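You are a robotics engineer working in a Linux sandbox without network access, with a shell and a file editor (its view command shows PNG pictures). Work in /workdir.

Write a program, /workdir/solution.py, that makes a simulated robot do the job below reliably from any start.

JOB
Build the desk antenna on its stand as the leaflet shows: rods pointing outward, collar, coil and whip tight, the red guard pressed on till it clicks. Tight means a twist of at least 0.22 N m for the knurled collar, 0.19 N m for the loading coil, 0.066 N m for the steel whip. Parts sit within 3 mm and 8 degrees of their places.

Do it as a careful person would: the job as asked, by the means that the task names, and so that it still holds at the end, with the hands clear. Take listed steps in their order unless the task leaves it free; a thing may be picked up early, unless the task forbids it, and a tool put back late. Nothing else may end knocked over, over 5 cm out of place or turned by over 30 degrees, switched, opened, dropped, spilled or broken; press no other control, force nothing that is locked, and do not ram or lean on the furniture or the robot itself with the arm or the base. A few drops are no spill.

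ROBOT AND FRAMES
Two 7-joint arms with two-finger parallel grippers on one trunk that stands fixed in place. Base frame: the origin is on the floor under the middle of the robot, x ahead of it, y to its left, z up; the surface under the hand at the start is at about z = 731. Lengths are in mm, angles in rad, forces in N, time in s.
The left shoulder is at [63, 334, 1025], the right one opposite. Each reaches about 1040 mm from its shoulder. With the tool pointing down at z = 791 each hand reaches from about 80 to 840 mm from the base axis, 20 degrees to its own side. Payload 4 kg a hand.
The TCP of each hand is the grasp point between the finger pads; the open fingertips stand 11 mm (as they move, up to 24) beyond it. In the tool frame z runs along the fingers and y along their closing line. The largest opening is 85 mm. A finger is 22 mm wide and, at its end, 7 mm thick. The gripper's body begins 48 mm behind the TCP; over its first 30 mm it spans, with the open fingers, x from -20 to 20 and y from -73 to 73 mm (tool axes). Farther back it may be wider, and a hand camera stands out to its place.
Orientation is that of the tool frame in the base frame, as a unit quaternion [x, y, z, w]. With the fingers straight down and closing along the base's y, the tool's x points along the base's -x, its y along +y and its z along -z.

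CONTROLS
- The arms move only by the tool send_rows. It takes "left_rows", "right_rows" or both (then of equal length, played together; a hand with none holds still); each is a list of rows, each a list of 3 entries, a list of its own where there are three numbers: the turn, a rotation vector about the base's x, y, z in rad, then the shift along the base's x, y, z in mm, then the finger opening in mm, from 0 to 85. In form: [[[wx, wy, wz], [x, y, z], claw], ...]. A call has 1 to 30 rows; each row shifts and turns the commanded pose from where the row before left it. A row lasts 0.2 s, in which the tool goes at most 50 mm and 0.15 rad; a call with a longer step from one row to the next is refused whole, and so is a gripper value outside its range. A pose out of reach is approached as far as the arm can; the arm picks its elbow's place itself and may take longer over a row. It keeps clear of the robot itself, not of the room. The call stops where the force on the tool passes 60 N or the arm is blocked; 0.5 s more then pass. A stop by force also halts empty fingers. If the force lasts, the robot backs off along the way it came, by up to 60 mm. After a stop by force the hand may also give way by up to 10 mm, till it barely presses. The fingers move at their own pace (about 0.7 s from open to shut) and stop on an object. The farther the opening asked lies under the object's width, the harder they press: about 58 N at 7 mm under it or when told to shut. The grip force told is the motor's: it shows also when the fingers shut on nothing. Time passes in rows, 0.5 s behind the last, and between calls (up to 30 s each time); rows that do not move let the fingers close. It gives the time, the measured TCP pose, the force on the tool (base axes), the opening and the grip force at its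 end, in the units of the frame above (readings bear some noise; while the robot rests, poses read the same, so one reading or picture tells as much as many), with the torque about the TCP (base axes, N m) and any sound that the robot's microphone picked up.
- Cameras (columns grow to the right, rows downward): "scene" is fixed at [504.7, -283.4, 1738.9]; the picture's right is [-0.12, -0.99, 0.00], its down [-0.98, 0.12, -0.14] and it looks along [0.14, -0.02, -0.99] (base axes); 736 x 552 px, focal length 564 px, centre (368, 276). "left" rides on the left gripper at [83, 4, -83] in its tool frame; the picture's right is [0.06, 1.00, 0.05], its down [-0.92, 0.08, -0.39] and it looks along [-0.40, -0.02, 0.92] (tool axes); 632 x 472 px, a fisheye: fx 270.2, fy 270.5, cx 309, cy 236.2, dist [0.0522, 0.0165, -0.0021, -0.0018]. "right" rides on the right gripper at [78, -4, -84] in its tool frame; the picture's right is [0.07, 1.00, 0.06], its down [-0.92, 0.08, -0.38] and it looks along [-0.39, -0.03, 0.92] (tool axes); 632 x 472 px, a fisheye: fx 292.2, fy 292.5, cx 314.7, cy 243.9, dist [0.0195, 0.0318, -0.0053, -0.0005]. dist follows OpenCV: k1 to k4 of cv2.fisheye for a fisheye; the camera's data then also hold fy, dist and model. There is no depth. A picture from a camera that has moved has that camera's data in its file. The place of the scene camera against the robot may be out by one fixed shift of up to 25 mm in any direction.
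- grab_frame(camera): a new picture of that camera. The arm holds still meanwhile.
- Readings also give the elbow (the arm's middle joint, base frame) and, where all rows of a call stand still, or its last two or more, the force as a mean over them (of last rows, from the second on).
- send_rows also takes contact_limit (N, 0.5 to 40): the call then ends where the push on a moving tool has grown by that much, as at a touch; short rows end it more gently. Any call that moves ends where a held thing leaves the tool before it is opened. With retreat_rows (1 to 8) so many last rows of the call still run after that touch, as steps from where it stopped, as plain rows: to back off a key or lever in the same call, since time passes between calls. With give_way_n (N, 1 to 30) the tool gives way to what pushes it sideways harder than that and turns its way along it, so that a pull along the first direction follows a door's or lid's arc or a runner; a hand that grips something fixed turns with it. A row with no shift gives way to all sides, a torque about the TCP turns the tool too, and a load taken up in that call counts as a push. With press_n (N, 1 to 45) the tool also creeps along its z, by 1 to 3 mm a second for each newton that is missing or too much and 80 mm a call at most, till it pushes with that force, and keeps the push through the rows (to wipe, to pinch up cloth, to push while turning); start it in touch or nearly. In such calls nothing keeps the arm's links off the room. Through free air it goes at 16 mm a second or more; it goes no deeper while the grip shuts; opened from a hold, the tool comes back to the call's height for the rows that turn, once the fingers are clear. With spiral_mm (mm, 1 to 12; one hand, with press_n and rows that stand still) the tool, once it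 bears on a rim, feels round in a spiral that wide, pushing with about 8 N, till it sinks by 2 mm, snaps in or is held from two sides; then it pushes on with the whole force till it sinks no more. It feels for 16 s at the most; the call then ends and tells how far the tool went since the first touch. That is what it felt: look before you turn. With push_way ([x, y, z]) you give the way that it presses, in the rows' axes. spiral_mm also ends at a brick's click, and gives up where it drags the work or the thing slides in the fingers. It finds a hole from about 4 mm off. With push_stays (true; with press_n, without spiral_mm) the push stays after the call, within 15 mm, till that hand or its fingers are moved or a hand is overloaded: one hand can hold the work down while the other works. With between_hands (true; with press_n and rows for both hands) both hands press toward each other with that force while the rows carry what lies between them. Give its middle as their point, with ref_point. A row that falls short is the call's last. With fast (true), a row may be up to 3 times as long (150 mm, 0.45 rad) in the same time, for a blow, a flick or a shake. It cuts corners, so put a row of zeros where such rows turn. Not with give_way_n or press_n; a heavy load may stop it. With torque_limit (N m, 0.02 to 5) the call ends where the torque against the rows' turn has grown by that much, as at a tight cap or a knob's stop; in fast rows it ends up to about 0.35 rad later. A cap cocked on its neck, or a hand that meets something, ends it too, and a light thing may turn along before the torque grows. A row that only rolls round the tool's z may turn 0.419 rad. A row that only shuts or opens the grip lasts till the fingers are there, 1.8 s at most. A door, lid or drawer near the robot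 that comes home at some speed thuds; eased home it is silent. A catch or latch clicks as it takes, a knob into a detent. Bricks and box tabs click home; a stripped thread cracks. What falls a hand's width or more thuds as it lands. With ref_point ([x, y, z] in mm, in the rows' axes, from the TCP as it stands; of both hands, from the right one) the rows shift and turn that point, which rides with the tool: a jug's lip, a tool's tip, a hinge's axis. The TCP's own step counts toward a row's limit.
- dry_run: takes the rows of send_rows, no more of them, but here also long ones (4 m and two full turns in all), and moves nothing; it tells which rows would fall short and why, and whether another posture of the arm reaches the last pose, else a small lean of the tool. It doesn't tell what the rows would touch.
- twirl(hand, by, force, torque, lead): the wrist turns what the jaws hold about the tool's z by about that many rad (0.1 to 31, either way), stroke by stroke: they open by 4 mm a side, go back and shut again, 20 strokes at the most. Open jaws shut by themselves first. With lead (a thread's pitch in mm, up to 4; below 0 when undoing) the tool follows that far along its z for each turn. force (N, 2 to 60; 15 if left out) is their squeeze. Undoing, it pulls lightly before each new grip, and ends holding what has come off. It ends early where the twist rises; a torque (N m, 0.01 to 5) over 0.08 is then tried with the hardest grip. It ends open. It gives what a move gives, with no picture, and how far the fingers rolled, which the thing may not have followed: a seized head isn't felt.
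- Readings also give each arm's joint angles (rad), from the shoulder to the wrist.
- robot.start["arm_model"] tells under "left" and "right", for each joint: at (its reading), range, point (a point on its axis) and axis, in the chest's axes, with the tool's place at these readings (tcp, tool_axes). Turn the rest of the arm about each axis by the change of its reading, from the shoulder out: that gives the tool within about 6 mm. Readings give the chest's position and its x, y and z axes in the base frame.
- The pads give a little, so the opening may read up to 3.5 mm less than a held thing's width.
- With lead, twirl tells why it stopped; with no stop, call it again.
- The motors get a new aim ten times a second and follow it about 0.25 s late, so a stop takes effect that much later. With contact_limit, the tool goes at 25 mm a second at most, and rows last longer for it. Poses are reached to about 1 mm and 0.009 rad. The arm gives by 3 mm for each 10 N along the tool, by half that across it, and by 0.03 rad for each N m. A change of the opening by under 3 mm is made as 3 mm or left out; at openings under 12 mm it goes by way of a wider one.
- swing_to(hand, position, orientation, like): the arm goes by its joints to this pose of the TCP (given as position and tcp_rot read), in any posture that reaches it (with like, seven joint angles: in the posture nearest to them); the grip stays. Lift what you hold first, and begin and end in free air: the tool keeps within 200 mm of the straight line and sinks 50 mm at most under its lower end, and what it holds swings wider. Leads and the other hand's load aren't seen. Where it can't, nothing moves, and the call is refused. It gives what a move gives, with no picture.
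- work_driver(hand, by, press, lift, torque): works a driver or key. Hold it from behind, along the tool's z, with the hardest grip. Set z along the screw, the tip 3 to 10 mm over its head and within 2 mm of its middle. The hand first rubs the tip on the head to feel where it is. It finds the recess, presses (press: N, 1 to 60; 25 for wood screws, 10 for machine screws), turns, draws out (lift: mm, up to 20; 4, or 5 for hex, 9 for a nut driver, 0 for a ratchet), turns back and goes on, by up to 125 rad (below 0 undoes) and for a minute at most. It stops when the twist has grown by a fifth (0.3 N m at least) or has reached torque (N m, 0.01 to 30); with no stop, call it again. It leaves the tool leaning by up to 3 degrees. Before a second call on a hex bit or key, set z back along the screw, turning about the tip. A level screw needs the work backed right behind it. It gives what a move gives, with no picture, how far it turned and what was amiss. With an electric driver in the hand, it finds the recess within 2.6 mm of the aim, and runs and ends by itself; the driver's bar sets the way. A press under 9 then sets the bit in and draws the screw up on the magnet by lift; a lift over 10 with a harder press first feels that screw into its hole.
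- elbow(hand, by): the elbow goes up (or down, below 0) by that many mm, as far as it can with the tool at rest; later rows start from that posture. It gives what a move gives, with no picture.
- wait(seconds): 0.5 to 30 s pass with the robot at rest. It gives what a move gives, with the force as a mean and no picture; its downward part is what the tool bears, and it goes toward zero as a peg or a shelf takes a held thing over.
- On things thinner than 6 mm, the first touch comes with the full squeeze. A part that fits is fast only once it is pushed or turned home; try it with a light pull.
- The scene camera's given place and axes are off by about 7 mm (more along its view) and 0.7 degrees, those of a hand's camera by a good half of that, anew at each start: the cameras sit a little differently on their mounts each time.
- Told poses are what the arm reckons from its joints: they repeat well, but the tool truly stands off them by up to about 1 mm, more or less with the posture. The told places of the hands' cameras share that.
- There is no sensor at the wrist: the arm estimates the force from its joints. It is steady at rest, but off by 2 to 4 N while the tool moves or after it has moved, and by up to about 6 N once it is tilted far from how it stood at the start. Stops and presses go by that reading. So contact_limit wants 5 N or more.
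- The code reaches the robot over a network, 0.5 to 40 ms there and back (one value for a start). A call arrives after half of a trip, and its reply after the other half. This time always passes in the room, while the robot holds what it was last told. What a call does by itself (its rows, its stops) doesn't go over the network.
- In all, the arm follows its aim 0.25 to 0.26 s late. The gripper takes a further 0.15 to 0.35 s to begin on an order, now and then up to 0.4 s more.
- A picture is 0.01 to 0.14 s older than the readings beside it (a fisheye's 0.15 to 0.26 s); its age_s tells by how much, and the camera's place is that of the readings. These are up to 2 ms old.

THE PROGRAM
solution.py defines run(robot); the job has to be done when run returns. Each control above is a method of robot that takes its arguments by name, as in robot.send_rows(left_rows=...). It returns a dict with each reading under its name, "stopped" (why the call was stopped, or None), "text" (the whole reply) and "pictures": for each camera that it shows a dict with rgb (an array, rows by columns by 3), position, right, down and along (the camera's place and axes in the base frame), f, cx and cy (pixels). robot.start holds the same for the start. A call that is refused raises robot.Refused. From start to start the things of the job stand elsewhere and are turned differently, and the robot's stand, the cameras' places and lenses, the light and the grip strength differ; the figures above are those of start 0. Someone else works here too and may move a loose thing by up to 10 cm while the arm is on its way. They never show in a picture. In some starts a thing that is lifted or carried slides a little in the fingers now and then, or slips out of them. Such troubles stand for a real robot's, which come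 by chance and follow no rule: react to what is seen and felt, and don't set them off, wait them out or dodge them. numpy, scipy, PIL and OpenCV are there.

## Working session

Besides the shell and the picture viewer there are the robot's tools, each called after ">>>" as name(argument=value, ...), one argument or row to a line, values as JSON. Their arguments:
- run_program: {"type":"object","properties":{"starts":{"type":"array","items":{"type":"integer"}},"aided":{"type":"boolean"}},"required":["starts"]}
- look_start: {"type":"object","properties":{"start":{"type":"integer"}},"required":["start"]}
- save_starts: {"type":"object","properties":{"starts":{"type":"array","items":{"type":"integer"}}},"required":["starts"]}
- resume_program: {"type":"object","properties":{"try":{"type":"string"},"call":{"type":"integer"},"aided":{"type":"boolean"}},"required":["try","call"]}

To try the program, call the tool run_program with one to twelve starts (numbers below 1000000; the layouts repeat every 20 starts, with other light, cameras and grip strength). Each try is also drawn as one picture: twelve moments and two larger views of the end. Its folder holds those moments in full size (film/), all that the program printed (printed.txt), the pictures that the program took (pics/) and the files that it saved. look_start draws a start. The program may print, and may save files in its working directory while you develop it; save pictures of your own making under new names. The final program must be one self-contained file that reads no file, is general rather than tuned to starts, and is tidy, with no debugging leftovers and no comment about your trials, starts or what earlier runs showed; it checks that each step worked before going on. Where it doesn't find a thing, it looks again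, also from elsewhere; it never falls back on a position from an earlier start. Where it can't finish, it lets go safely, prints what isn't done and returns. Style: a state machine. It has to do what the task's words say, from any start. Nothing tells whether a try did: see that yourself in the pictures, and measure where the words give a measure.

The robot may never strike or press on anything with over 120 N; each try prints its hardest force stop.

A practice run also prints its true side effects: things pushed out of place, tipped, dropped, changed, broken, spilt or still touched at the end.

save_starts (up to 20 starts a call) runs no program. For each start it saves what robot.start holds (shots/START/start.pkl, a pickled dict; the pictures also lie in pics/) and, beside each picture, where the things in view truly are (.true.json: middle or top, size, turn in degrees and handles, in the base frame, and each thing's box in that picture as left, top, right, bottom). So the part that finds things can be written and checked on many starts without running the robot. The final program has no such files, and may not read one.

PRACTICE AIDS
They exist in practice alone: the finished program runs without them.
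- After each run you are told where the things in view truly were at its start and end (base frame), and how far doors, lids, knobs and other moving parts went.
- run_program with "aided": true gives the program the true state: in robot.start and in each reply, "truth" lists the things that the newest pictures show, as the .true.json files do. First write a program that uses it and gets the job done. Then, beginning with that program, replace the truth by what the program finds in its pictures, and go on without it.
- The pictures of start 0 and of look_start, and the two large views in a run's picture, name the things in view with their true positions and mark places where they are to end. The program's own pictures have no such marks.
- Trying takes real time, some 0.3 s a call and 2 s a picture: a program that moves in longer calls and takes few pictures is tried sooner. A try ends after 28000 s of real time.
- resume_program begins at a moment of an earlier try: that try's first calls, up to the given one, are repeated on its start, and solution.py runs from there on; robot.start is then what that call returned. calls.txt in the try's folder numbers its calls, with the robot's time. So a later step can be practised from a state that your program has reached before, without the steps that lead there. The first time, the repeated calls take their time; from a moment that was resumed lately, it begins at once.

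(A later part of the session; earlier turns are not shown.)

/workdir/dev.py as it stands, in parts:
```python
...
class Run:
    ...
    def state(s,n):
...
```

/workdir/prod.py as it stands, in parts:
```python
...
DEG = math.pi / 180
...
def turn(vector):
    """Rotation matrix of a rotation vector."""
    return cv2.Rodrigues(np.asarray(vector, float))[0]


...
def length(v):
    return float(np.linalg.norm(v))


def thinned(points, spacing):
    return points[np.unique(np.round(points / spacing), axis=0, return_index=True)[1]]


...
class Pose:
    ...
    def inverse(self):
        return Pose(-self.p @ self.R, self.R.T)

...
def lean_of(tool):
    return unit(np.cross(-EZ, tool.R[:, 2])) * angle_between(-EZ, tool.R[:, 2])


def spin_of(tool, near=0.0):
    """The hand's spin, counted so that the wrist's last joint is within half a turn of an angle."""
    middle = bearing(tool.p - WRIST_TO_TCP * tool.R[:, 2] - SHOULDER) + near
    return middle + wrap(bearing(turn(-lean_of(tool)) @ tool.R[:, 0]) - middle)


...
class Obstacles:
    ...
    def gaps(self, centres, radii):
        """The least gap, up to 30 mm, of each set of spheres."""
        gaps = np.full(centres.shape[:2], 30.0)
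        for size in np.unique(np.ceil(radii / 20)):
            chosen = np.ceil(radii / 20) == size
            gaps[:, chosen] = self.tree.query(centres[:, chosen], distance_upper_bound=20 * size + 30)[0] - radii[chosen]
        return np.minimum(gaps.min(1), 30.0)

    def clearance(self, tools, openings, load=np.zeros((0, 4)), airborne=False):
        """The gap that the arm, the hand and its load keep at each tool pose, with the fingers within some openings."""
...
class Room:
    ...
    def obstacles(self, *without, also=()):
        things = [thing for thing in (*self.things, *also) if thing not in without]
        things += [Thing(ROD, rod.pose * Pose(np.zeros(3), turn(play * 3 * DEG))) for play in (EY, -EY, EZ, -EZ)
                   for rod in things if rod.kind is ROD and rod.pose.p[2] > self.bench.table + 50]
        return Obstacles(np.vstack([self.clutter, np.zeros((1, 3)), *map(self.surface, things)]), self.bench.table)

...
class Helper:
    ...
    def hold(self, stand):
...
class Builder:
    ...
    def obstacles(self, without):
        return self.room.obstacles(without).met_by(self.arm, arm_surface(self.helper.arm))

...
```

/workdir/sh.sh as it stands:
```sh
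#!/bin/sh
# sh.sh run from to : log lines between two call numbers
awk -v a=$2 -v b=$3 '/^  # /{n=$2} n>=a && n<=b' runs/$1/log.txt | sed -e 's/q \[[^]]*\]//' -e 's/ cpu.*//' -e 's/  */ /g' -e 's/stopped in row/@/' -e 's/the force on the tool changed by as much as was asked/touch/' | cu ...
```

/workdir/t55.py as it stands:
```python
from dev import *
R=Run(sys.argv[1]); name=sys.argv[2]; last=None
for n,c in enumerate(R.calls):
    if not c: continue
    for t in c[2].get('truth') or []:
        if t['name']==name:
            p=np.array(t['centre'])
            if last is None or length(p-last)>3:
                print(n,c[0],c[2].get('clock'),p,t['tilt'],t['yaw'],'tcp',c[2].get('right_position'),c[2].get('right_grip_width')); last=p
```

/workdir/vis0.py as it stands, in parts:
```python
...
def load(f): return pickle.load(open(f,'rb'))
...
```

```bash
cd /workdir && grep -nE "^(>|!|=|[a-z])" runs/029_start103/log.txt | grep -vE "update_hold|locate_stand|stroke|screw" | sed -n 91,116p | cut -c1-150; python - <<'EOF'
from dev import *
R=Run('029_start103')
for n in (20,109,300,340,360,380,421,425):
    c=R.calls[n]
    print(n,[(t['centre'],t['tilt'],t['yaw']) for t in c[2].get('truth') or [] if t['name']=='radial rod'])
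EOF
```

```text
371:> choose rod call 312 cpu 81 wall 598
372:= choose rod [ 446.5 -402.1  750.5] mount=False cost 9.3 lean 25>65 open+16
373:> pick rod call 312 cpu 81 wall 599
384:> set_down rod call 322 cpu 81 wall 609
390:= lower above -0.2 [ 471.6 -359.6  743.7]
393:> choose rod call 329 cpu 81 wall 618
394:= choose rod [ 471.6 -359.6  743.8] mount=True cost 4.7 lean 10>10 open+16
395:> pick rod call 329 cpu 82 wall 619
407:> carry rod call 340 cpu 82 wall 629
419:> insert rod call 350 cpu 82 wall 638
421:= lower above 0.2 [ 657.9 -276.1  820. ]
422:> release rod call 351 cpu 82 wall 642
425:= release stan[-0.3 -0.9  0.5] y-179 t0 rod[-0.1 -0.6  0.1] y-180 t0
426:> check rod call 353 cpu 82 wall 645
429:rod: in place
430:> choose disc call 354 cpu 83 wall 646
431:= choose disc [368.7 -67.  743.8] mount=True cost 1.1 lean 0>0 open+16
432:> pick disc call 354 cpu 84 wall 647
444:> carry disc call 365 cpu 84 wall 664
450:> insert disc call 369 cpu 84 wall 670
453:= lower above 0.7 [ 658.8 -255.1  845.1]
454:> release disc call 371 cpu 84 wall 676
457:= release stan[-0.4 -0.3  0.5] y-179 t0 rod[-0.2  0.9  0.1] y-91 t0
458:> check disc call 373 cpu 84 wall 678
461:disc: in place
462:> choose collar call 374 cpu 85 wall 680
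20 [([510.0, -130.0, 756.0], 0, -176.0), ([747.0, -631.0, 756.0], 0, 160.0), ([591.0, -643.0, 756.0], 0, -73.0), ([799.0, -368.0, 756.0], 0, 8.0)]
109 [([510.0, -130.0, 756.0], 0, -176.0), ([747.0, -631.0, 756.0], 0, 160.0), ([591.0, -643.0, 756.0], 0, -73.0), ([799.0, -368.0, 756.0], 0, 8.0)]
300 [([459.0, -407.0, 793.0], 90, -20.0), ([445.0, -286.0, 793.0], 90, 159.0), ([592.0, -255.0, 826.0], 14, -178.0), ([654.0, -190.0, 827.0], 15, 92.0)]
340 [([460.0, -401.0, 800.0], 0, -105.0), ([445.0, -286.0, 793.0], 90, 159.0), ([592.0, -255.0, 826.0], 14, -178.0), ([654.0, -190.0, 827.0], 15, 92.0)]
360 [([657.0, -320.0, 832.0], 0, -91.0), ([445.0, -286.0, 793.0], 90, 159.0), ([594.0, -255.0, 832.0], 0, -180.0), ([657.0, -191.0, 832.0], 0, 91.0)]
380 [([658.0, -320.0, 832.0], 0, -91.0), ([445.0, -286.0, 793.0], 90, 159.0), ([594.0, -255.0, 832.0], 0, -180.0), ([657.0, -191.0, 832.0], 0, 91.0)]
421 [([659.0, -319.0, 832.0], 0, -89.0), ([445.0, -286.0, 793.0], 90, 159.0), ([594.0, -257.0, 832.0], 0, -177.0), ([657.0, -191.0, 832.0], 0, 91.0)]
425 [([658.0, -318.0, 836.0], 4, -89.0), ([445.0, -286.0, 793.0], 90, 159.0), ([593.0, -255.0, 830.0], 4, -179.0), ([652.0, -201.0, 864.0], 35, 97.0)]
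```

```bash
cd /workdir && cat src/h_plan.py src/c_kit.py
```

```text
# ---------------------------------------------------------------- choosing a hold

@dataclass(frozen=True, eq=False)
class Grip:
    """A place on a part that the pads can take, at the nominal size."""
    centre: tuple
    width: float
    floor: float = 0.0      # the pads stay above this height on the part while it is mounted
    leans: tuple = ()       # least and most angle in degrees of the fingers to its axis for mounting
    axes: tuple = ()        # the lines on which the fingers can close; any, if the part is round


GRIPS = {
    SLEEVE: [Grip((0, 0, 41), 31, 20, (30, 45)), Grip((0, 0, 11), 31), Grip((6, 0, 26), 52, axes=(EZ,))],
    HUB: [Grip((0, 0, 11), 64, 1.5, (25, 45), (EX, EY)), Grip((4, 0, 5), 64, axes=(EY,))],
    ROD: [Grip((4.5, 0, 22), 14, 15.7, (0, 35), (EY,)), Grip((0, 0, 15), 14, axes=(EY,)), Grip((4, 0, 4), 14, axes=(EY,)),
          Grip((4, 4, 13), 26, axes=(EZ,)), Grip((4, -4, 13), 26, axes=(EZ,)),
          Grip((35, 0, 21), 3.2, axes=(EY, EZ)), Grip((70, 0, 21), 3.2, axes=(EY, EZ))],
    DISC: [Grip((0, 0, 6), 54, 1, (0, 30)), Grip((0, 0, 3), 54)],
    COLLAR: [Grip((0, 0, 9), 29.5, 2, (0, 0)), Grip((0, 0, 10.5), 29.5), Grip((0, 0, 6.5), 29.5),
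             Grip((5, 0, 7), 14, axes=(EZ,))],
    INSULATOR: [Grip((0, 0, 12), 24, 2.5, (0, 35)), Grip((0, 0, 14), 24), Grip((6, 0, 9), 18, axes=(EZ,))],
    COIL: [Grip((0, 0, 24), 25.7, 6, (0, 20)), Grip((0, 0, 35), 25.7), Grip((0, 0, 8), 25.7), Grip((0, 0, 25.5), 51, axes=(EZ,))],
    WHIP: [Grip((0, 0, 25), 16, 8, (0, 35)), Grip((0, 0, 8), 16), Grip((0, 0, 50), 4.6), Grip((0, 0, 80), 4.6)],
    GUARD: [Grip((0, 0, 9), 14, -20, (0, 90)), Grip((0, 0, 4), 14), Grip((0, 0, 9), 18, axes=(EZ,))],
}
HOVER = 45.0                # how high the hand waits over a part, and how high it lifts it
STEEPEST = 66 * DEG         # the most that the hand leans at the table


@dataclass(frozen=True, eq=False)
class Plan:
    cost: float
    hold: Pose              # the tool in the part's frame
    width: float
    opening: float
    targets: list           # poses of the part that will do
    tipped: Pose            # where the closing pads bring the part, in its own frame


def hold_axes(thing, grip):
    """The tool's axes, in a thing's frame, with which it can come at a grip from above."""
    up = thing.pose.R[2]
    if grip.axes:
        lines = [side * axis for axis in grip.axes for side in (-1, 1)]
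    elif abs(up[2]) > 0.97:
        lines = [level(angle * DEG) for angle in range(0, 360, 15)]
    else:
        lines = [level(bearing(up) + (side + off) * DEG) for side in (-90, 90) for off in (0, -15, 15)]
    for closing in lines:
        first = -EZ if abs(closing[2]) < 0.9 else -EX
        for pitch in np.arange(0, 360, 5) * DEG:
            fingers = first * math.cos(pitch) + np.cross(closing, first) * math.sin(pitch)
            if -fingers @ up > math.cos(STEEPEST):
                yield np.column_stack([np.cross(closing, fingers), closing, fingers])


def deepest_hold(centre, width, R, floors):
    """The hold that covers a grip's centre best with the pads above some planes, and by how much it does."""
    aside = np.arange(-7.0, 8.0)
    depth = np.full(len(aside), 11.0)
    for normal, height in floors:
        x, y, z = normal @ R
        room = centre @ normal + aside * x - 11 * abs(x) - (width / 2 + 12) * abs(y) - height
        depth = np.minimum(depth, room / max(-z, 1e-3))
    cover = np.minimum(depth, 11 - abs(aside))
    best = (cover - 0.2 * abs(aside)).argmax()
    return Pose(centre + R @ [aside[best], 0, depth[best] - fingertip(width)], R), cover[best]


def centred(hold, planned):
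    """A hold as it is once the closing pads have pushed the part to their middle and squared it."""
    centre = planned(fingertip(20) * EZ)
    hold = hold.turned(turn_onto(hold.R[:, 1], planned.R[:, 1]), centre)
    return hold.shifted(planned.R[:, 1] * ((centre - hold.p) @ planned.R[:, 1]))


def column_costs(tools, rise, opening, obstacles):
    """The cost of coming straight down onto each tool pose from a height."""
    costs = np.maximum(strain(tools), strain([tool.shifted(rise * EZ) for tool in tools]))
    usable = np.flatnonzero(np.isfinite(costs))
    if len(usable):
        heights = np.linspace(0, rise, 2 + int(rise / 22))
        gaps = obstacles.clearance([tools[i].shifted(h * EZ) for i in usable for h in heights], opening)
        costs[usable] += excess(gaps.reshape(len(usable), -1).min(1), 9, 0.8)
    return costs


def placings(hold, targets, rise, opening, obstacles):
    """The targets that can be reached with a hold, with their costs, the best first."""
    tools = [target * hold for target in targets]
    later = np.arange(len(tools)) // 24 * 0.4
    easiest = np.argsort(strain(tools) + later)[:40]
    costs = column_costs([tools[i] for i in easiest], rise, opening, obstacles) + later[easiest]
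    return [(costs[i], targets[easiest[i]]) for i in np.argsort(costs) if np.isfinite(costs[i])]


def best_plan(thing, targets, rise, mounting, obstacles, scale, shunned, tipped=Pose(np.zeros(3))):
    """The cheapest way to hold a thing both where it lies and at one of some targets; None if there is none."""
    thing, hull = Thing(thing.kind, thing.pose * tipped), thing.kind.shape.hull * scale
    itself = Obstacles(hull, -np.inf)
    up, up_then = thing.pose.R[2], targets[0].R[2]
    foot = (hull @ up).min() + 13.5 * scale * (thing.kind is WHIP and up[2] > 0.9)      # over the rim of its holder
    options = []
    for rank, grip in enumerate(GRIPS[thing.kind]):
        if mounting and not grip.leans:
            continue
        least, most = np.array(grip.leans) * DEG if mounting else (0, STEEPEST)
        floors = [(up, foot + 1.6), (up_then, grip.floor * scale if mounting else (hull @ up_then).min() + 2)]
        width, holds, costs = grip.width * scale, [], []
        for R in hold_axes(thing, grip):
            lean, lean_then = (math.acos(np.clip(-R[:, 2] @ u, -1, 1)) for u in (up, up_then))
            if least - 0.01 < lean_then < most + 0.01:
                hold, cover = deepest_hold(np.array(grip.centre) * scale, width, R, floors)
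                if cover > 0.5 and itself.gaps(hold(HAND_BODY[None, :, :3]), HAND_BODY[:, 3])[0] > 1.5:
                    tried = sum(length(turn_vector(R @ other.R.T)) < 0.3 for other in shunned)
                    holds.append(hold)
                    costs.append(3 * lean ** 2 + 3 * lean_then ** 2 + 12 * abs(R[:, 1] @ up)
                                 + 0.6 * float(excess(cover, 5, 0.5)) + 8 * tried + rank + 12 * (width < 6))
        for spare, penalty in ((16, 0), (8, 3)) if holds else ():
            opening = min(width + spare, OPEN)
            here = column_costs([thing.pose * hold for hold in holds], HOVER, opening, obstacles)
            options += [Plan(a + b + penalty, hold, width, opening, targets, tipped)
                        for a, b, hold in zip(costs, here, holds) if np.isfinite(b)]
    best, known = None, {}
    for option in sorted(options, key=lambda plan: plan.cost):
        if best and option.cost >= best.cost:
            break
        hold = option.hold
        alike = thing.kind.folds == 0 and abs(up_then[2]) > 0.9
        key = tuple(np.round([*hold.R[2], hold.p[2]] if alike else [*hold.R.ravel(), *hold.p], 2))
        if key not in known:
            known[key] = min([np.inf, *(cost for cost, _ in placings(hold, targets, rise, option.width + 8, obstacles))])
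        if option.cost + known[key] < (best.cost if best else np.inf):
            best = replace(option, cost=option.cost + known[key])
    return best


# ---------------------------------------------------------------- the kit

ALONG_ROD = Pose(21.0 * EZ, turn(90 * DEG * EY))
SOCKETS = [21.5 * level(i * 90 * DEG) for i in range(4)]


def centred_box(x, y, z0, z1, colour=None, at=np.zeros(3), sharp=True):
    return Box(at + [-x / 2, -y / 2, z0], at + [x / 2, y / 2, z1], colour, sharp)


@dataclass(frozen=True, eq=False)
class Kind:
    name: str
    folds: int              # how many turns about its axis look the same; 0 for a round thing
    colour: str             # the blob that it makes in a picture: its colour,
    height: float           # the height of its middle
    size: float             # and its radius
    shape: Shape


STAND = Kind('stand', 4, 'black', 20, 60, Shape(
    [Cone(0, 19, 60, colour='black'), Cone(19, 22, 60, 57, 'black', rims=(1,)), Cone(22, 76, 11, rims=(1,)),
     centred_box(14.5, 14.5, 76, 92), Cone(92, 131, 4.8, rims=()), Cone(131, 161.5, 2.8, rims=(1,))], step=3.0))
SLEEVE = Kind('sleeve', 0, 'copper', 28, 20, Shape(
    [Cone(0, 52, 15.5, colour='copper')], [Cone(0, 50.5, 11.7), Cone(50.5, 52, 11.7, 13.4, rims=(1,))]))
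HUB = Kind('hub', 4, 'blue', 11, 27, Shape(
    [centred_box(64, 20.8, 0, 18, 'blue'), centred_box(20.8, 64, 0, 18, 'blue'),
     centred_box(28, 28, 0, 18, 'blue', sharp=False)],
    [centred_box(15.2, 15.2, 0, 18), *(centred_box(15, 15, 4, 17.2, at=at) for at in SOCKETS),
     *(centred_box(18, 18, 17.2, 18, at=at, sharp=False) for at in SOCKETS)]))
ROD = Kind('rod', 1, 'yellow', 15, 11, Shape(
    [centred_box(14, 14, 0, 26, 'yellow'), Cone(7, 16, 3.3, colour='yellow', rims=(1,), frame=ALONG_ROD),
     Cone(16, 88.5, 1.6, rims=(), frame=ALONG_ROD), Cone(88.5, 98.3, 2.5, colour='black', frame=ALONG_ROD)]))
DISC = Kind('disc', 0, 'pale', 8, 27, Shape(
    [Cone(0, 7.8, 27, colour='pale'), Cone(7.8, 14, 12.8, colour='pale')], [Cone(0, 14, 5.3)]))
COLLAR = Kind('collar', 0, 'yellow', 9, 15, Shape(
    [Cone(0, 3.6, 8.5, colour='yellow', rims=(0,)), Cone(3.6, 14, 14.7, colour='yellow')], [Cone(0, 14, 5.3)]))
INSULATOR = Kind('insulator', 0, 'pale', 15, 12, Shape(
    [Cone(0, 18, 12, colour='pale')], [Cone(0, 16.7, 3.5), Cone(16.7, 18, 3.5, 5, rims=())]))
COIL = Kind('coil', 0, 'wound', 22, 15, Shape(
    [Cone(0, 8, 13, colour='black', rims=(0,)), Cone(8, 36, 13, colour='wound', rims=()),
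     Cone(36, 41, 13, colour='black', rims=(1,)), Cone(41, 44, 13, 8.5, 'black', rims=(1,)),
     Cone(44, 51, 2.5, rims=(1,))], [Cone(0, 10, 3.5, rims=(0,))], step=1.4))
WHIP = Kind('whip', 0, 'steel', 17, 11, Shape(
    [Cone(0, 30, 8), Cone(30, 36, 8, 2.3, rims=()), Cone(36, 92, 2.3, rims=(1,))]))
HOLDER = Kind('whip holder', 0, 'grey', 6, 24, Shape(
    [Cone(0, 6, 24, colour='grey'), Cone(6, 19, 11, colour='grey')]))
WHIP_IN_HOLDER = Pose(6.0 * EZ)
FULL_HOLDER = Kind('whip in its holder', 0, 'grey', 6, 24, Shape(
    [*HOLDER.shape.solids, *(Cone(*s.z, *s.r, rims=s.rims, frame=WHIP_IN_HOLDER) for s in WHIP.shape.solids)]))
GUARD = Kind('guard', 0, 'red', 9, 9, Shape(
    [Cone(0, 15.3, 7, colour='red', rims=(0,)), Cone(15.3, 18, 7, 4.2, 'red', rims=(1,))],
    [Cone(0, 10, 2.8, rims=(0,))], step=1.0))


@dataclass(eq=False)
class Thing:
    kind: Kind
    pose: Pose
```

```bash
cd /workdir && W=170 ./sh.sh 029_start103 270 290; python - <<'EOF'
from dev import *
R=Run('029_start103')
for n in range(236,290):
    c=R.calls[n]
    if c[0]=='grab_frame': print(n,[(t['centre'],t['tilt'],t['yaw']) for t in c[2].get('truth') or [] if t['name']=='radial rod'])
EOF
```

```text
 # 270 400.7 3 [ 629.8 -255.2 882.6] F [-0.6 0.5 0.6] T -0.1 w 22.0 0 
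= release stan[ 0. -0.6 0.5] y-179 t0 rod[-0.2 -1.1 0.1] y0 t0
> check rod call 270
 # 271 pic
= locate_stand True [ 658.1 -254.9 743.8] stan[0.1 0.1 0.5] y-179 t0 hub [ 658.1 -254.9 816. ] -1.2 hub[0.1 0.1 0.5] y90 t0
rod: in place
> choose rod call 271
= choose rod [ 626.2 -227.3 771.9] mount=False cost 29.0 lean 35>55 open+16
> pick rod call 271
 # 272 409.2 1 [ 629.6 -255.2 882.3] F [-0.8 0.2 0.6] T -0.09 w 18.8 0 
 # 274 416.1 30 [ 600. -297.1 838.2] F [ 0.7 0.7 -0.3] T -0.05 w 18.8 0 
 # 275 417.0 2 [ 600. -297.2 838.7] F [ 0.9 0.8 -0.3] T -0.03 w 18.8 0 
 # 276 pic
 match pick rod 0.51
 # 277 417.9 1 [ 600. -298.1 837.8] F [ 0.7 0.9 -0.3] T -0.13 w 18.8 0 
 # 278 420.4 10 contact=8 [ 600.2 -299.8 792.4] F [ 0.3 1.6 -0.6] T -0.15 w 18.8 0 
 # 279 421.1 1 [ 599.7 -298.4 792.5] F [ 0.9 1.3 -0.8] T -0.1 w 18.8 0 
 # 280 422.5 1 [ 599.8 -298.3 792.6] F [ 0.9 1.3 -0.6] T -0.11 w 3.2 78 
 # 281 pic
 # 282 423.9 4 [ 599.1 -298. 837. ] F [ 0.7 -1.2 -4.2] T -0.01 w 3.2 78 | z808 y-125 t90
> set_down rod call 282
 # 284 430.4 29 [ 468. -379.7 853.4] F [-1.1 -2.8 1.9] T 0.13 w 3.2 78 {'heard': 'thud'} | z773 y82 t89
 # 285 pic
= update_hold [-0.2 0.1 0. ] rod[-1.8 0.9 1.3] y82 t89
 # 286 431.2 1 [ 466.8 -379.3 844.5] F [-0.1 -3.1 2.6] T 0.08 w 3.2 79 | z764 y87 t88
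 # 287 434.8 14 contact=7 [ 467.6 -378.6 823.6] F [ 0.5 -2.3 3.4] T 0.03 w 3.2 79 @ 14 : touch | z743 y85 t88
= lower above 0.9 [ 447.7 -399.4 751.4]
 # 288 435.9 1 [ 466.8 -378.8 823.6] F [ 0.5 -2.2 1.7] T -0.05 w 18.8 0 
 # 289 437.2 4 [ 466.6 -379.3 868.9] F [-0.1 -2.1 1.6] T 0.04 w 18.8 0 
> choose rod call 289
= choose rod [ 447.7 -399.4 750.5] mount=False cost 4.6 lean 30>60 open+16
> pick rod call 289
 # 290 438.6 1 [ 466.7 -379.3 868.8] F [-0.1 -2.1 1.7] T 0.03 w 28.8 0 
239 [([612.0, -270.0, 771.0], 90, -125.0), ([747.0, -631.0, 756.0], 0, 160.0), ([659.0, -190.0, 830.0], 3, 90.0), ([723.0, -255.0, 830.0], 3, 0.0)]
243 [([612.0, -270.0, 771.0], 90, -125.0), ([747.0, -631.0, 756.0], 0, 160.0), ([659.0, -190.0, 830.0], 3, 90.0), ([723.0, -255.0, 830.0], 3, 0.0)]
247 [([612.0, -270.0, 771.0], 90, -125.0), ([747.0, -631.0, 756.0], 0, 160.0), ([659.0, -190.0, 830.0], 3, 90.0), ([723.0, -255.0, 830.0], 3, 0.0)]
251 [([612.0, -270.0, 771.0], 90, -125.0), ([517.0, -670.0, 784.0], 0, 75.0), ([659.0, -190.0, 830.0], 3, 90.0), ([723.0, -255.0, 830.0], 3, 0.0)]
258 [([612.0, -270.0, 771.0], 90, -125.0), ([516.0, -671.0, 756.0], 0, 75.0), ([659.0, -190.0, 830.0], 3, 90.0), ([723.0, -255.0, 830.0], 3, 0.0)]
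262 [([612.0, -270.0, 771.0], 90, -125.0), ([516.0, -671.0, 756.0], 0, 75.0), ([659.0, -190.0, 830.0], 3, 90.0), ([723.0, -255.0, 830.0], 3, 0.0)]
266 [([612.0, -270.0, 771.0], 90, -125.0), ([595.0, -254.0, 854.0], 0, 179.0), ([659.0, -190.0, 830.0], 3, 90.0), ([723.0, -255.0, 830.0], 3, 0.0)]
271 [([612.0, -270.0, 771.0], 90, -125.0), ([594.0, -254.0, 832.0], 0, 179.0), ([659.0, -191.0, 832.0], 0, 89.0), ([722.0, -255.0, 832.0], 0, 0.0)]
276 [([612.0, -270.0, 771.0], 90, -125.0), ([594.0, -254.0, 832.0], 0, 179.0), ([659.0, -191.0, 832.0], 0, 89.0), ([722.0, -255.0, 832.0], 0, 0.0)]
281 [([612.0, -270.0, 771.0], 90, -126.0), ([594.0, -254.0, 832.0], 0, 179.0), ([659.0, -191.0, 832.0], 0, 89.0), ([722.0, -255.0, 832.0], 0, 0.0)]
285 [([462.0, -401.0, 823.0], 89, 82.0), ([445.0, -286.0, 793.0], 90, 159.0), ([592.0, -255.0, 826.0], 14, -178.0), ([654.0, -190.0, 827.0], 15, 92.0)]
```

```bash
cd /workdir && cat > t67.py <<'EOF'
from dev import *
import prod
R=Run(sys.argv[1]); n=int(sys.argv[2]); m=int(sys.argv[3])
B=R.state(n); B.helper.arm.reply=B.arm.reply
c=R.calls[m]; rows=c[1]['right_rows']
t=B.arm.tool; path=[t]
for w,s,o in rows:
    t=Pose(t.p+s,turn(np.array(w))@t.R); path.append(t)
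pts=thinned(B.hold.inverse()(B.part.kind.shape.hull*B.scale),7); load=np.column_stack([pts,np.ones(len(pts))])
ob=B.obstacles(B.part)
for p in path[:22]:
    print(p.p,'lean',round(length(lean_of(p))/DEG),'spin',round(spin_of(p)/DEG),'hand',ob.clearance([p],B.arm.width,airborne=True),'load',ob.gaps(p(load[:,:3])[None],load[:,3]))
EOF
python t67.py 029_start103 282 284; echo; python t67.py 029_start103 422 424
```

```text
[ 599.1 -298.   837. ] lean 35 spin -126 hand [18.6] load [-0.48]
[ 599.1  -298.    850.22] lean 35 spin -126 hand [15.98] load [0.15]
[ 599.1  -298.    863.44] lean 35 spin -126 hand [19.31] load [-0.04]
[ 599.1  -298.    876.65] lean 35 spin -126 hand [27.79] load [4.51]
[ 599.1  -298.    889.87] lean 35 spin -126 hand [30.] load [12.62]
[ 599.1  -298.    903.09] lean 35 spin -126 hand [30.] load [14.48]
[ 599.1  -298.    916.31] lean 35 spin -126 hand [30.] load [14.56]
[ 599.1  -298.    929.53] lean 35 spin -126 hand [30.] load [15.58]
[ 599.1  -298.    942.75] lean 35 spin -126 hand [30.] load [23.63]
[ 590.29 -303.42  942.75] lean 29 spin -123 hand [30.] load [21.88]
[ 581.48 -308.84  942.75] lean 24 spin -121 hand [30.] load [27.93]
[ 572.67 -314.26  942.75] lean 20 spin -118 hand [30.] load [30.]
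[ 563.86 -319.68  942.75] lean 16 spin -116 hand [30.] load [30.]
[ 555.05 -325.1   942.75] lean 13 spin -114 hand [30.] load [30.]
[ 546.24 -330.52  942.75] lean 13 spin -111 hand [30.] load [30.]
[ 537.42 -335.94  942.75] lean 15 spin -109 hand [30.] load [30.]
[ 528.61 -341.37  942.75] lean 19 spin -107 hand [30.] load [30.]
[ 519.8  -346.79  942.75] lean 23 spin -104 hand [30.] load [30.]
[ 510.99 -352.21  942.75] lean 28 spin -102 hand [30.] load [30.]
[ 502.18 -357.63  942.75] lean 33 spin -99 hand [30.] load [30.]
[ 493.37 -363.05  942.75] lean 39 spin -97 hand [30.] load [30.]
[ 484.56 -368.47  942.75] lean 44 spin -95 hand [30.] load [30.]

[ 646.9 -162.7  814.5] lean 45 spin 90 hand [-2.48] load [30.]
[ 661.9 -162.7  814.5] lean 45 spin 90 hand [4.98] load [30.]
[ 661.49 -162.97  829.5 ] lean 45 spin 90 hand [3.64] load [17.79]
[ 661.07 -163.24  844.5 ] lean 45 spin 90 hand [3.94] load [2.99]
[ 660.13 -163.85  859.5 ] lean 45 spin 90 hand [6.67] load [-0.44]
[ 659.18 -164.47  874.5 ] lean 45 spin 90 hand [12.33] load [3.89]
[ 657.7  -165.43  889.5 ] lean 45 spin 90 hand [23.97] load [17.78]
[ 656.22 -166.4   904.5 ] lean 45 spin 90 hand [30.] load [30.]
[ 640.78 -140.85  904.5 ] lean 44 spin 95 hand [30.] load [30.]
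[ 619.66 -119.01  904.5 ] lean 44 spin 100 hand [30.] load [30.]
[598.53 -97.16 904.5 ] lean 43 spin 105 hand [30.] load [30.]
[577.41 -75.32 904.5 ] lean 44 spin 110 hand [30.] load [30.]
[556.29 -53.47 904.5 ] lean 44 spin 115 hand [30.] load [30.]
[535.17 -31.63 904.5 ] lean 45 spin 120 hand [30.] load [30.]
[535.17 -31.63 878.4 ] lean 45 spin 120 hand [30.] load [30.]
[535.17 -31.63 852.3 ] lean 45 spin 120 hand [30.] load [30.]
[535.17 -31.63 826.2 ] lean 45 spin 120 hand [30.] load [30.]
[535.17 -31.63 813.15] lean 45 spin 120 hand [23.66] load [30.]
[535.17 -31.63 800.1 ] lean 45 spin 120 hand [17.52] load [30.]
[535.17 -31.63 800.1 ] lean 45 spin 120 hand [17.52] load [30.]
[535.17 -31.63 800.1 ] lean 45 spin 120 hand [17.52] load [30.]
[535.17 -31.63 800.1 ] lean 45 spin 120 hand [17.52] load [30.]
```

```bash
cd /workdir && grep -nE "^(>|!|=|[a-zS])" runs/029_start107/log.txt | grep -vE "update_hold|stroke|screw" | awk '/DROP insul/{f=1} f' | cut -c1-140 | head -70
```

```text
937:! INJECTED DROP insulator call 734 height 161
939:insulator, carry: the part slipped out of the fingers
940:> recover insulator call 735 cpu 239 wall 1766
943:> search insulator call 737 cpu 239 wall 1767
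956:= settle_pose insulator 0.12 [ 996.3 -337.7  755.1] [9.7 0.  2.2]
957:= examine False
969:= settle_pose insulator 0.22 [ 258.8 -514.8  754.3] [10.  -0.   0.8]
970:= examine False
981:= settle_pose insulator 0.18 [ 910.9 -299.2  862.4] [10.  0. -0.]
982:= examine False
989:= settle_pose insulator 0.43 [ 758.5 -243.9  777.3] [10.  0.  0.]
990:= examine True
991:= search [ 758.5 -243.9  777.3] up [10.  0.  0.] insu[ 0.1 -0.6  0.3] y159 t90
992:> choose insulator call 789 cpu 255 wall 1846
993:insulator, choose: no way to take hold of the insulator
994:> recover insulator call 789 cpu 256 wall 1848
995:> search insulator call 789 cpu 256 wall 1848
1007:= settle_pose insulator 0.25 [ 896.7 -431.3  799.4] [ 9.9 -0.   1.6]
1008:= examine False
1019:= settle_pose insulator 0.16 [ 935.2 -225.7  879.7] [10. -0. -0.]
1020:= examine False
1030:= settle_pose insulator 0.45 [ 758.2 -244.6  778.6] [10.  0. -0.]
1031:= examine True
1032:= search [ 758.2 -244.6  778.6] up [10.  0. -0.] insu[-0.2 -1.2  1.6] y159 t90
1033:> choose insulator call 828 cpu 271 wall 1908
1034:= choose coil [488.9 -57.2 756.6] mount=False cost 4.5 lean 35>55 open+16
1035:> pick insulator call 828 cpu 271 wall 1909
1040:insulator, pick: the coil is no longer where it was
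1041:> recover insulator call 832 cpu 272 wall 1915
1044:> search insulator call 834 cpu 272 wall 1916
1059:= settle_pose coil 0.43 [436.7 -58.7 756.4] [10. -0. -0.]
1061:= examine True
1062:= search [436.7 -58.7 756.4] up [10. -0. -0.] coil[ 0.1 -0.4 -0.6] y3 t90
1063:> choose insulator call 852 cpu 274 wall 1939
1064:= choose coil [436.7 -58.7 756.4] mount=False cost 6.4 lean 35>55 open+16
1065:> pick insulator call 852 cpu 274 wall 1939
1076:> set_down insulator call 862 cpu 275 wall 1950
1083:= lower above -0.9 [344.5 131.9 743.3]
1086:> choose insulator call 870 cpu 275 wall 1966
1087:= choose coil [344.5 131.9 744.3] mount=False cost 6.4 lean 55>55 open+16
1088:> shift_stand insulator call 870 cpu 275 wall 1966
1092:= locate_stand True [ 734.2 -233.   744.3] stan[ 0.2 -0.  -0.5] y-104 t0 
1100:= locate_stand True [494.5 -77.1 744.3] stan[ 0.5 -0.1 -0.5] y-105 t0 
1101:> choose insulator call 881 cpu 276 wall 2016
1102:= choose insulator [ 758.2 -244.6  778.6] mount=True cost 7.5 lean 65>25 open+16
1103:> pick insulator call 881 cpu 276 wall 2016
1108:insulator, pick: the insulator is no longer where it was
1109:> recover insulator call 885 cpu 276 wall 2021
1112:> search insulator call 887 cpu 276 wall 2022
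1125:= settle_pose insulator 0.18 [ 942.7 -285.6  800.8] [10.   0.  -0.6]
1126:= examine False
1136:= settle_pose insulator 0.14 [ 895.7 -269.5  832.5] [10. -0.  0.]
1137:= examine False
1160:= settle_pose insulator 0.19 [ 251.9 -521.7  754.1] [10.  -0.  -0.4]
1161:= examine False
1192:= settle_pose insulator 0.07 [ 533.3 -102.4  823. ] [ 9.9 -0.   1.4]
1193:= examine False
1201:= settle_pose insulator 0.2 [628.5 180.  779.1] [10.  0.  0.]
1202:= examine False
1205:> recover insulator call 997 cpu 303 wall 2172
1208:> withdraw insulator call 999 cpu 303 wall 2174
1210:Stopped: the insulator was not found. Not done: insulator, coil, whip, guard
```

```bash
cd /workdir && python t55.py 029_start107 insulator | tail -5; python t55.py 029_start115 'clamp disc' | tail -8;  grep -nE "^(>|!|=|[a-zS])" runs/029_start115/log.txt | grep -vE "update_hold|stroke|screw" | awk '/DROP disc/{f=1} f' | cut -c1-140 | head -50; cat src/e_find.py
```

```text
731 send_rows 1263.8 [ 785. -340.  798.] 0 133.0 tcp [783.5, -341.2, 817.0] 22.0
733 send_rows 1267.3 [ 755. -251.  777.] 90 159.0 tcp [731.3, -233.1, 933.2] 32.5
877 send_rows 1512.8 [ 644. -180.  778.] 90 157.0 tcp [614.2, -161.4, 884.0] 27.2
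878 send_rows 1519.3 [ 525. -101.  778.] 90 154.0 tcp [491.4, -78.7, 883.8] 27.2
879 send_rows 1520.9 [516. -97. 777.] 90 154.0 tcp [491.1, -78.2, 883.3] 48.0
384 send_rows 674.3 [ 642. -299.  747.] 180 -92.0 tcp [636.4, -298.3, 764.5] 54.3
386 send_rows 675.7 [ 642. -299.  793.] 180 -92.0 tcp [636.4, -298.4, 809.7] 54.3
388 send_rows 682.8 [ 529. -135.  953.] 90 180.0 tcp [530.3, -152.7, 957.8] 54.3
389 send_rows 684.9 [ 529. -135.  798.] 90 180.0 tcp [530.0, -152.2, 802.8] 54.3
391 send_rows 685.7 [ 529. -136.  791.] 90 180.0 tcp [530.2, -153.0, 795.7] 54.3
394 send_rows 690.3 [ 528. -135.  768.] 90 -180.0 tcp [529.5, -152.8, 772.9] 54.3
395 send_rows 691.4 [ 523. -135.  768.] 90 -180.0 tcp [529.5, -152.8, 772.9] 71.3
396 send_rows 692.7 [ 520. -135.  767.] 90 -180.0 tcp [529.2, -153.0, 817.8] 71.3
455:! INJECTED DROP disc call 350 height 175
457:disc, carry: the part slipped out of the fingers
458:> recover disc call 351 cpu 154 wall 861
461:> search disc call 353 cpu 154 wall 862
474:= settle_pose disc 0.73 [ 640.6 -299.9  754.5] [ -0.  -0. -10.]
476:= examine True
477:= search [ 640.6 -299.9  754.5] up [ -0.  -0. -10.] 
478:> choose disc call 369 cpu 159 wall 880
479:= choose disc [ 640.6 -299.9  754.5] mount=False cost 23.4 lean 40>52 open+16
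480:> pick disc call 369 cpu 166 wall 886
498:> set_down disc call 386 cpu 166 wall 903
507:= lower above -0.7 [ 527.9 -142.8  767.1]
510:> choose disc call 396 cpu 167 wall 918
511:= choose disc [ 527.9 -142.8  767.8] mount=True cost 20.2 lean 61>30 open+16
512:> pick disc call 396 cpu 167 wall 918
517:disc, pick: the disc is no longer where it was
518:> recover disc call 400 cpu 167 wall 924
521:> search disc call 402 cpu 167 wall 925
536:= settle_pose disc 0.3 [ 519.5 -142.3  767.8] [10. -0. -0.]
537:= examine False
558:= settle_pose disc 0.2 [ 277.3 -680.1  768.3] [9.3 0.  3.8]
559:= examine False
572:= settle_pose disc 0.17 [ 780.2 -724.   760.1] [ 5.   0.  -8.7]
573:= examine False
596:= settle_pose disc 0.21 [ 884.  -202.5  767.8] [10.  0.  0.]
597:= examine False
604:> recover disc call 505 cpu 189 wall 1046
607:> withdraw disc call 507 cpu 189 wall 1047
609:Stopped: the disc was not found. Not done: disc, collar, insulator, coil, whip, guard

# ---------------------------------------------------------------- finding things

def match(thing, views, share=0.6):
    """The pictures' mean agreement with a thing; near pictures count more."""
    scores = [(view.agreement(thing, share=share), length(view.camera.p - thing.pose.p) ** -2) for view in views]
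    scores = [(score[0], weight) for score, weight in scores if score is not None]
    return sum(s * w for s, w in scores) / sum(w for _, w in scores) if scores else 0.0


def nearest_views(views, point, count):
    showing = [view for view in views if sample(view.clear, view.project(point[None]))[0]]
    return sorted(showing, key=lambda view: length(view.camera.p - point))[:count]


def ring_response(rgb, radius):
    x, y = np.meshgrid(*[np.arange(-radius - 3, radius + 4, dtype=np.float32)] * 2)
    ring = np.exp(-((np.hypot(x, y) - radius) / 1.2) ** 2) / (x * x + y * y + 1e-3) / (4 * math.pi * radius)
    grain = grain_of(rgb)
    return cv2.filter2D(grain[..., 0], -1, ring * (x * x - y * y)) + cv2.filter2D(grain[..., 1], -1, ring * 2 * x * y)


def blobs(kind, view, allowed, count):
    """Pixels where a blob of a kind's colour and size shows over an allowed place."""
    bench = view.bench
    cell = kind.size * bench.scale / 7
    x, y = np.meshgrid(*(np.arange(low - 100, high + 100, cell, np.float32) for low, high in (BENCH_X, BENCH_Y)))
    points = np.dstack([x, y, np.full(x.shape, bench.table + kind.height * bench.scale)])
    steep = unit(view.camera.p - points)[..., 2] > 0.6
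    if not steep.any():
        return np.zeros((0, 2))
    window = np.ix_(steep.any(1), steep.any(0))
    points = points[window]
    pixels = view.project(points)
    rgb, clear = sample(view.rgb, pixels), (sample(view.clear, pixels) * steep[window]).astype(np.float32)
    colour = likeness(kind.colour, rgb).astype(np.float32) * clear
    inner, outer = (cv2.GaussianBlur(colour, (0, 0), sigma) / (cv2.GaussianBlur(clear, (0, 0), sigma) + 1e-3)
                    for sigma in (4, 8))
    response = inner - outer if kind.colour in (*HUES, 'steel') else ring_response(rgb, 7) * inner
    peaks = (response == cv2.dilate(response, np.ones((9, 9)))) & (response > 0.04) & (clear > 0)
    peaks[peaks] = allowed(points[peaks])
    return pixels[peaks][np.argsort(-response[peaks])[:count]]


def resting(kind, up, yaw, bench):
    """The pose of a thing that lies at the base frame's axis with its side 'up' on top."""
    R = turn(yaw * EZ) @ (turn(math.pi * EY) if up[2] < -0.9 else turn_onto(up, EZ))
    return Pose((bench.table - bench.scale * (kind.shape.hull @ R[2]).min()) * EZ, R)


def yaws(kind, up):
    if abs(up[2]) > 0.9 and kind.folds == 0:
        return [0.0]
    reach = np.linalg.norm(np.cross(kind.shape.hull - kind.height * EZ, up), axis=1).max()
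    period = 2 * math.pi / (kind.folds if abs(up[2]) > 0.9 else 1)
    return np.linspace(0, period, 2 * math.ceil(period / min(0.3, 5 / reach) / 2), endpoint=False)


def guesses(kind, view, pixel, ups, height=0.0, count=2):
    """The resting poses that explain a blob best, on the table or higher up with their middle at a height."""
    bench, scored = view.bench, []
    spread = (5 + 0.2 * kind.size) * view.focal[0] / length(view.on_level(pixel, bench.table) - view.camera.p)
    shifts = np.dstack(np.meshgrid(*[np.linspace(-spread, spread, 11)] * 2)).reshape(-1, 2)
    for up in ups:
        for yaw in yaws(kind, up):
            pose = resting(kind, up, yaw, bench)
            middle = pose(kind.height * bench.scale * EZ)
            z = max(middle[2], height)
            scores = view.agreement(Thing(kind, pose.shifted(view.on_level(pixel, z) - middle)), shifts)
            if scores is not None:
                place = view.on_level(pixel + shifts[scores.argmax()], z)
                scored.append((scores.max(), Thing(kind, pose.shifted(place - middle))))
    return sorted(scored, key=lambda pair: -pair[0])[:count]


def middle_of(thing, bench):
    return thing.pose(thing.kind.height * bench.scale * EZ)


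def detect(kind, views, ups, allowed, count=5):
    """Things of a kind that rest on the table, with their matches, the best first."""
    bench, found = views[0].bench, []
    seeds = [(view, pixel, view.on_level(pixel, bench.table + kind.height * bench.scale))
             for view in views for pixel in blobs(kind, view, allowed, count)]
    tried = []
    for view, pixel, place in sorted(seeds, key=lambda seed: length(seed[2] - seed[0].camera.p)):
        if sum(length(place - other) < 4 + kind.size / 2 for other in tried) >= 2:
            continue
        near = nearest_views(views, place, 4)
        for score, thing in guesses(kind, view, pixel, ups):
            tried.append(place)
            if score > 0.15:
                fit(thing, near, ON_TABLE, (4, 2.5, 1.5))
                found.append((match(thing, near) * (1 if len(near) > 1 else 0.7), thing))
    return distinct(found, bench)


def reversed_copy(thing, bench):
    """A lying thing turned end for end about the middle of its body."""
    return Thing(thing.kind, thing.pose.turned(turn(math.pi * thing.pose.R[:, 0]), middle_of(thing, bench)))


def outline_match(thing, views):
    """How well the red in the pictures fills the outline of a convex thing."""
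    scores = []
    for view in views:
        outline = view.project(thing.pose(thing.kind.shape.hull * view.bench.scale))
        corner = outline.min(0) - 5
        columns, rows = (4 * (outline.max(0) + 5 - corner)).astype(int)
        inside = cv2.fillConvexPoly(np.zeros((rows, columns), np.uint8),
                                    cv2.convexHull(np.round(4 * (outline - corner)).astype(np.int32)), 1)
        rgb = sample(view.rgb, corner + np.dstack(np.meshgrid(np.arange(columns), np.arange(rows))) / 4)
        redness = (rgb[..., 0] - rgb[..., 1]) / (rgb[..., 0] + 20)
        scores.append(np.corrcoef(inside.ravel(), redness.ravel())[0, 1])
    return float(np.mean(scores))


def stud_match(thing, views):
    """How rough the picture that sees the coil most from its side is where the stud should be."""
    view = min(views, key=lambda view: abs(unit(view.eye(thing) - 48 * EZ)[2]))
    stud = thing.pose(COIL.shape.skin[COIL.shape.skin[:, 2] > 47] * view.bench.scale)
    return float(np.linalg.norm(sample(view.grain, view.project(stud)), axis=1).mean()) + 2 * match(thing, views)


def boss_match(thing, views):
    """How well the pictures show the collar's top as flat, and a step on its underside."""
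    score = match(thing, views)
    for view in views:
        facing = unit(view.eye(thing) - COLLAR.shape.middle)[2]
        face = Cone.ring(9, 1.2)[:, None] * np.linspace(7.5, 11, 8)[:, None] + (14 if facing > 0 else 1) * EZ
        shade = np.log(sample(view.rgb, view.project(thing.pose(face * view.bench.scale))).sum(2) + 1)
        if view.agreement(thing, share=0.85) is not None:
            score += facing ** 3 * (0.09 - np.ptp(ndimage.uniform_filter1d(shade, 5, 0, mode='wrap'), axis=1).mean())
    return score


def evidence(thing, views):
    """Like the match, but each further edge that shows counts for the thing."""
    return (match(thing, views) - SEEN) * sum(len(view.edges(thing)[0]) for view in views)


def fit_over_table(thing, views, freedoms, reaches=COARSE):
    """A fit that does not leave the thing sunk in the table."""
    bench = views[0].bench
    sunk = bench.table - fit(thing, views, freedoms, reaches).pose(thing.kind.shape.hull * bench.scale)[:, 2].min()
    return fit(Thing(thing.kind, thing.pose.shifted(sunk * EZ)), views, ON_TABLE, FINE) if sunk > 2.5 else thing


def orient(thing, views, freedoms):
    """Fits a round part both ways round, and keeps the way that the pictures show."""
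    both = [fit_over_table(one, views, freedoms) for one in (reversed_copy(thing, views[0].bench), thing)]
    judges = {HUB: evidence, COLLAR: boss_match}
    if abs(thing.pose.R[2, 2]) < 0.7:
        judges = {HUB: evidence, GUARD: outline_match, COIL: stud_match}
    thing.pose = max(both, key=lambda one: judges.get(one.kind, match)(one, views)).pose


def rests(kind):
    """The sides of a thing that may be on top."""
    if kind in (HUB, DISC, COLLAR, GUARD):
        return [EZ, EX, -EZ]
    return {FULL_HOLDER: [EZ], ROD: [EZ, EY, -EY, -EZ, EX]}.get(kind, [EZ, EX])


def detect_anywhere(kind, views, known):
    """Things of a kind in any pose, from blobs of the first picture that the others show too, but for known things."""
    view, bench, found = views[0], views[0].bench, []
    alike = [thing for thing in known if thing.kind.colour == kind.colour or {thing.kind, kind} < {SLEEVE, COIL, GUARD}]
    pixels = [blobs(kind, one.without(alike), lambda points: points[:, 0] > 0, 6) for one in views]
    for pixel in pixels[0]:
        points = np.array([view.on_level(pixel, bench.table + height) for height in range(3, 220, 3)])
        misses = [np.linalg.norm(other.project(points)[:, None] - theirs, axis=2).min(1)
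                  for other, theirs in zip(views[1:], pixels[1:]) if len(theirs)]
        support = sum(np.exp(-(miss / (3 + 0.3 * kind.size)) ** 2) for miss in misses) - (points[:, 2] - bench.table) / 700
        if support.max() < 0.3:
            continue
        point = points[support.argmax()]
        for score, thing in guesses(kind, view, pixel, rests(kind), point[2], 3):
            if score > 0.12:
                found.append((match(fit(thing, views, ANYHOW, (5, 3, 2)), views), thing))
    return [pair for pair in distinct(found + [(1.0, thing) for thing in alike], bench) if pair[1] not in alike]


def settle_pose(thing, views):
    """Finds a part's pose in close pictures, and returns the match."""
    bench, kind = views[0].bench, thing.kind
    middle = middle_of(thing, bench)
    options = [Thing(kind, thing.pose)]
    options += [one for view in views for _, one in guesses(kind, view, view.project(middle), rests(kind), middle[2])]
    best = max((fit_over_table(one, views, ANYHOW, (10, 7, *COARSE[1:])) for one in options), key=lambda one: match(one, views))
    if kind not in (ROD, WHIP) and (len(rests(kind)) > 2 or best.pose.R[2, 2] < 0.7):
        orient(best, views, ANYHOW)
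    if kind.folds == 0 and abs(best.pose.R[2, 2]) < 0.99:
        best.pose = best.pose * Pose(np.zeros(3), turn(bearing(best.pose.R[2]) * EZ))
    up = max([EX, EY, EZ, -EX, -EY, -EZ], key=lambda side: side @ best.pose.R[2])
    if angle_between(up, best.pose.R[2]) < 8 * DEG:
        flat = Thing(kind, best.pose.turned(turn_onto(best.pose.R @ up, EZ), middle_of(best, bench)))
        above = flat.pose(kind.shape.hull * bench.scale)[:, 2].min() - bench.table
        flat.pose = flat.pose.shifted(-above * (above < 3) * EZ)
        fit(flat, views, ON_TABLE if above < 3 else UPRIGHT, FINE)
        best = flat if match(flat, views) > 0.88 * match(best, views) else best
    thing.pose = best.pose
    return match(thing, views)


def find_stand(views):
    """The stand, with a first measure of the table's height and the kit's size; None if it is not there."""
    bench, best = views[0].bench, (0.8 * SEEN, None, Bench())
    seeds = [(length(view.on_level(pixel, bench.table) - view.camera.p), view.on_level(pixel, bench.table + STAND.height))
             for view in views for pixel in blobs(STAND, view, lambda points: within_bench(points[:, 0], points[:, 1]), 2)]
    places = distinct([(-far, Thing(STAND, Pose(place - STAND.height * EZ))) for far, place in seeds], bench)
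    for _, stand in places:
        vars(bench).update(vars(Bench()))
        near = nearest_views(views, stand.pose.p, 5)
        if len(near) > 1:
            calibrate(bench, [stand], near, (14, 10, 7, 4, 3), mount=False)
            if 0.85 < bench.scale < 1.15 and match(stand, near) > best[0]:
                best = match(stand, near), stand, copy.copy(bench)
    vars(bench).update(vars(best[2]))
    return best[1]


def square_up(stand, views):
    """Finds how the square on the post is turned."""
    near = nearest_views(views, stand.pose(84 * EZ), 8)
    options = [Thing(STAND, Pose(stand.pose.p, turn(yaw * DEG * EZ))) for yaw in range(0, 90, 6)]
    stand.pose = fit(max(options, key=lambda one: match(one, near)), near, ON_TABLE, (2, 1.5, 1.5)).pose


def distinct(found, bench):
    kept = []
    for score, thing in sorted(found, key=lambda pair: -pair[0]):
        if all(length(middle_of(thing, bench) - middle_of(other, bench)) > thing.kind.size for _, other in kept):
            kept.append((score, thing))
    return kept
```

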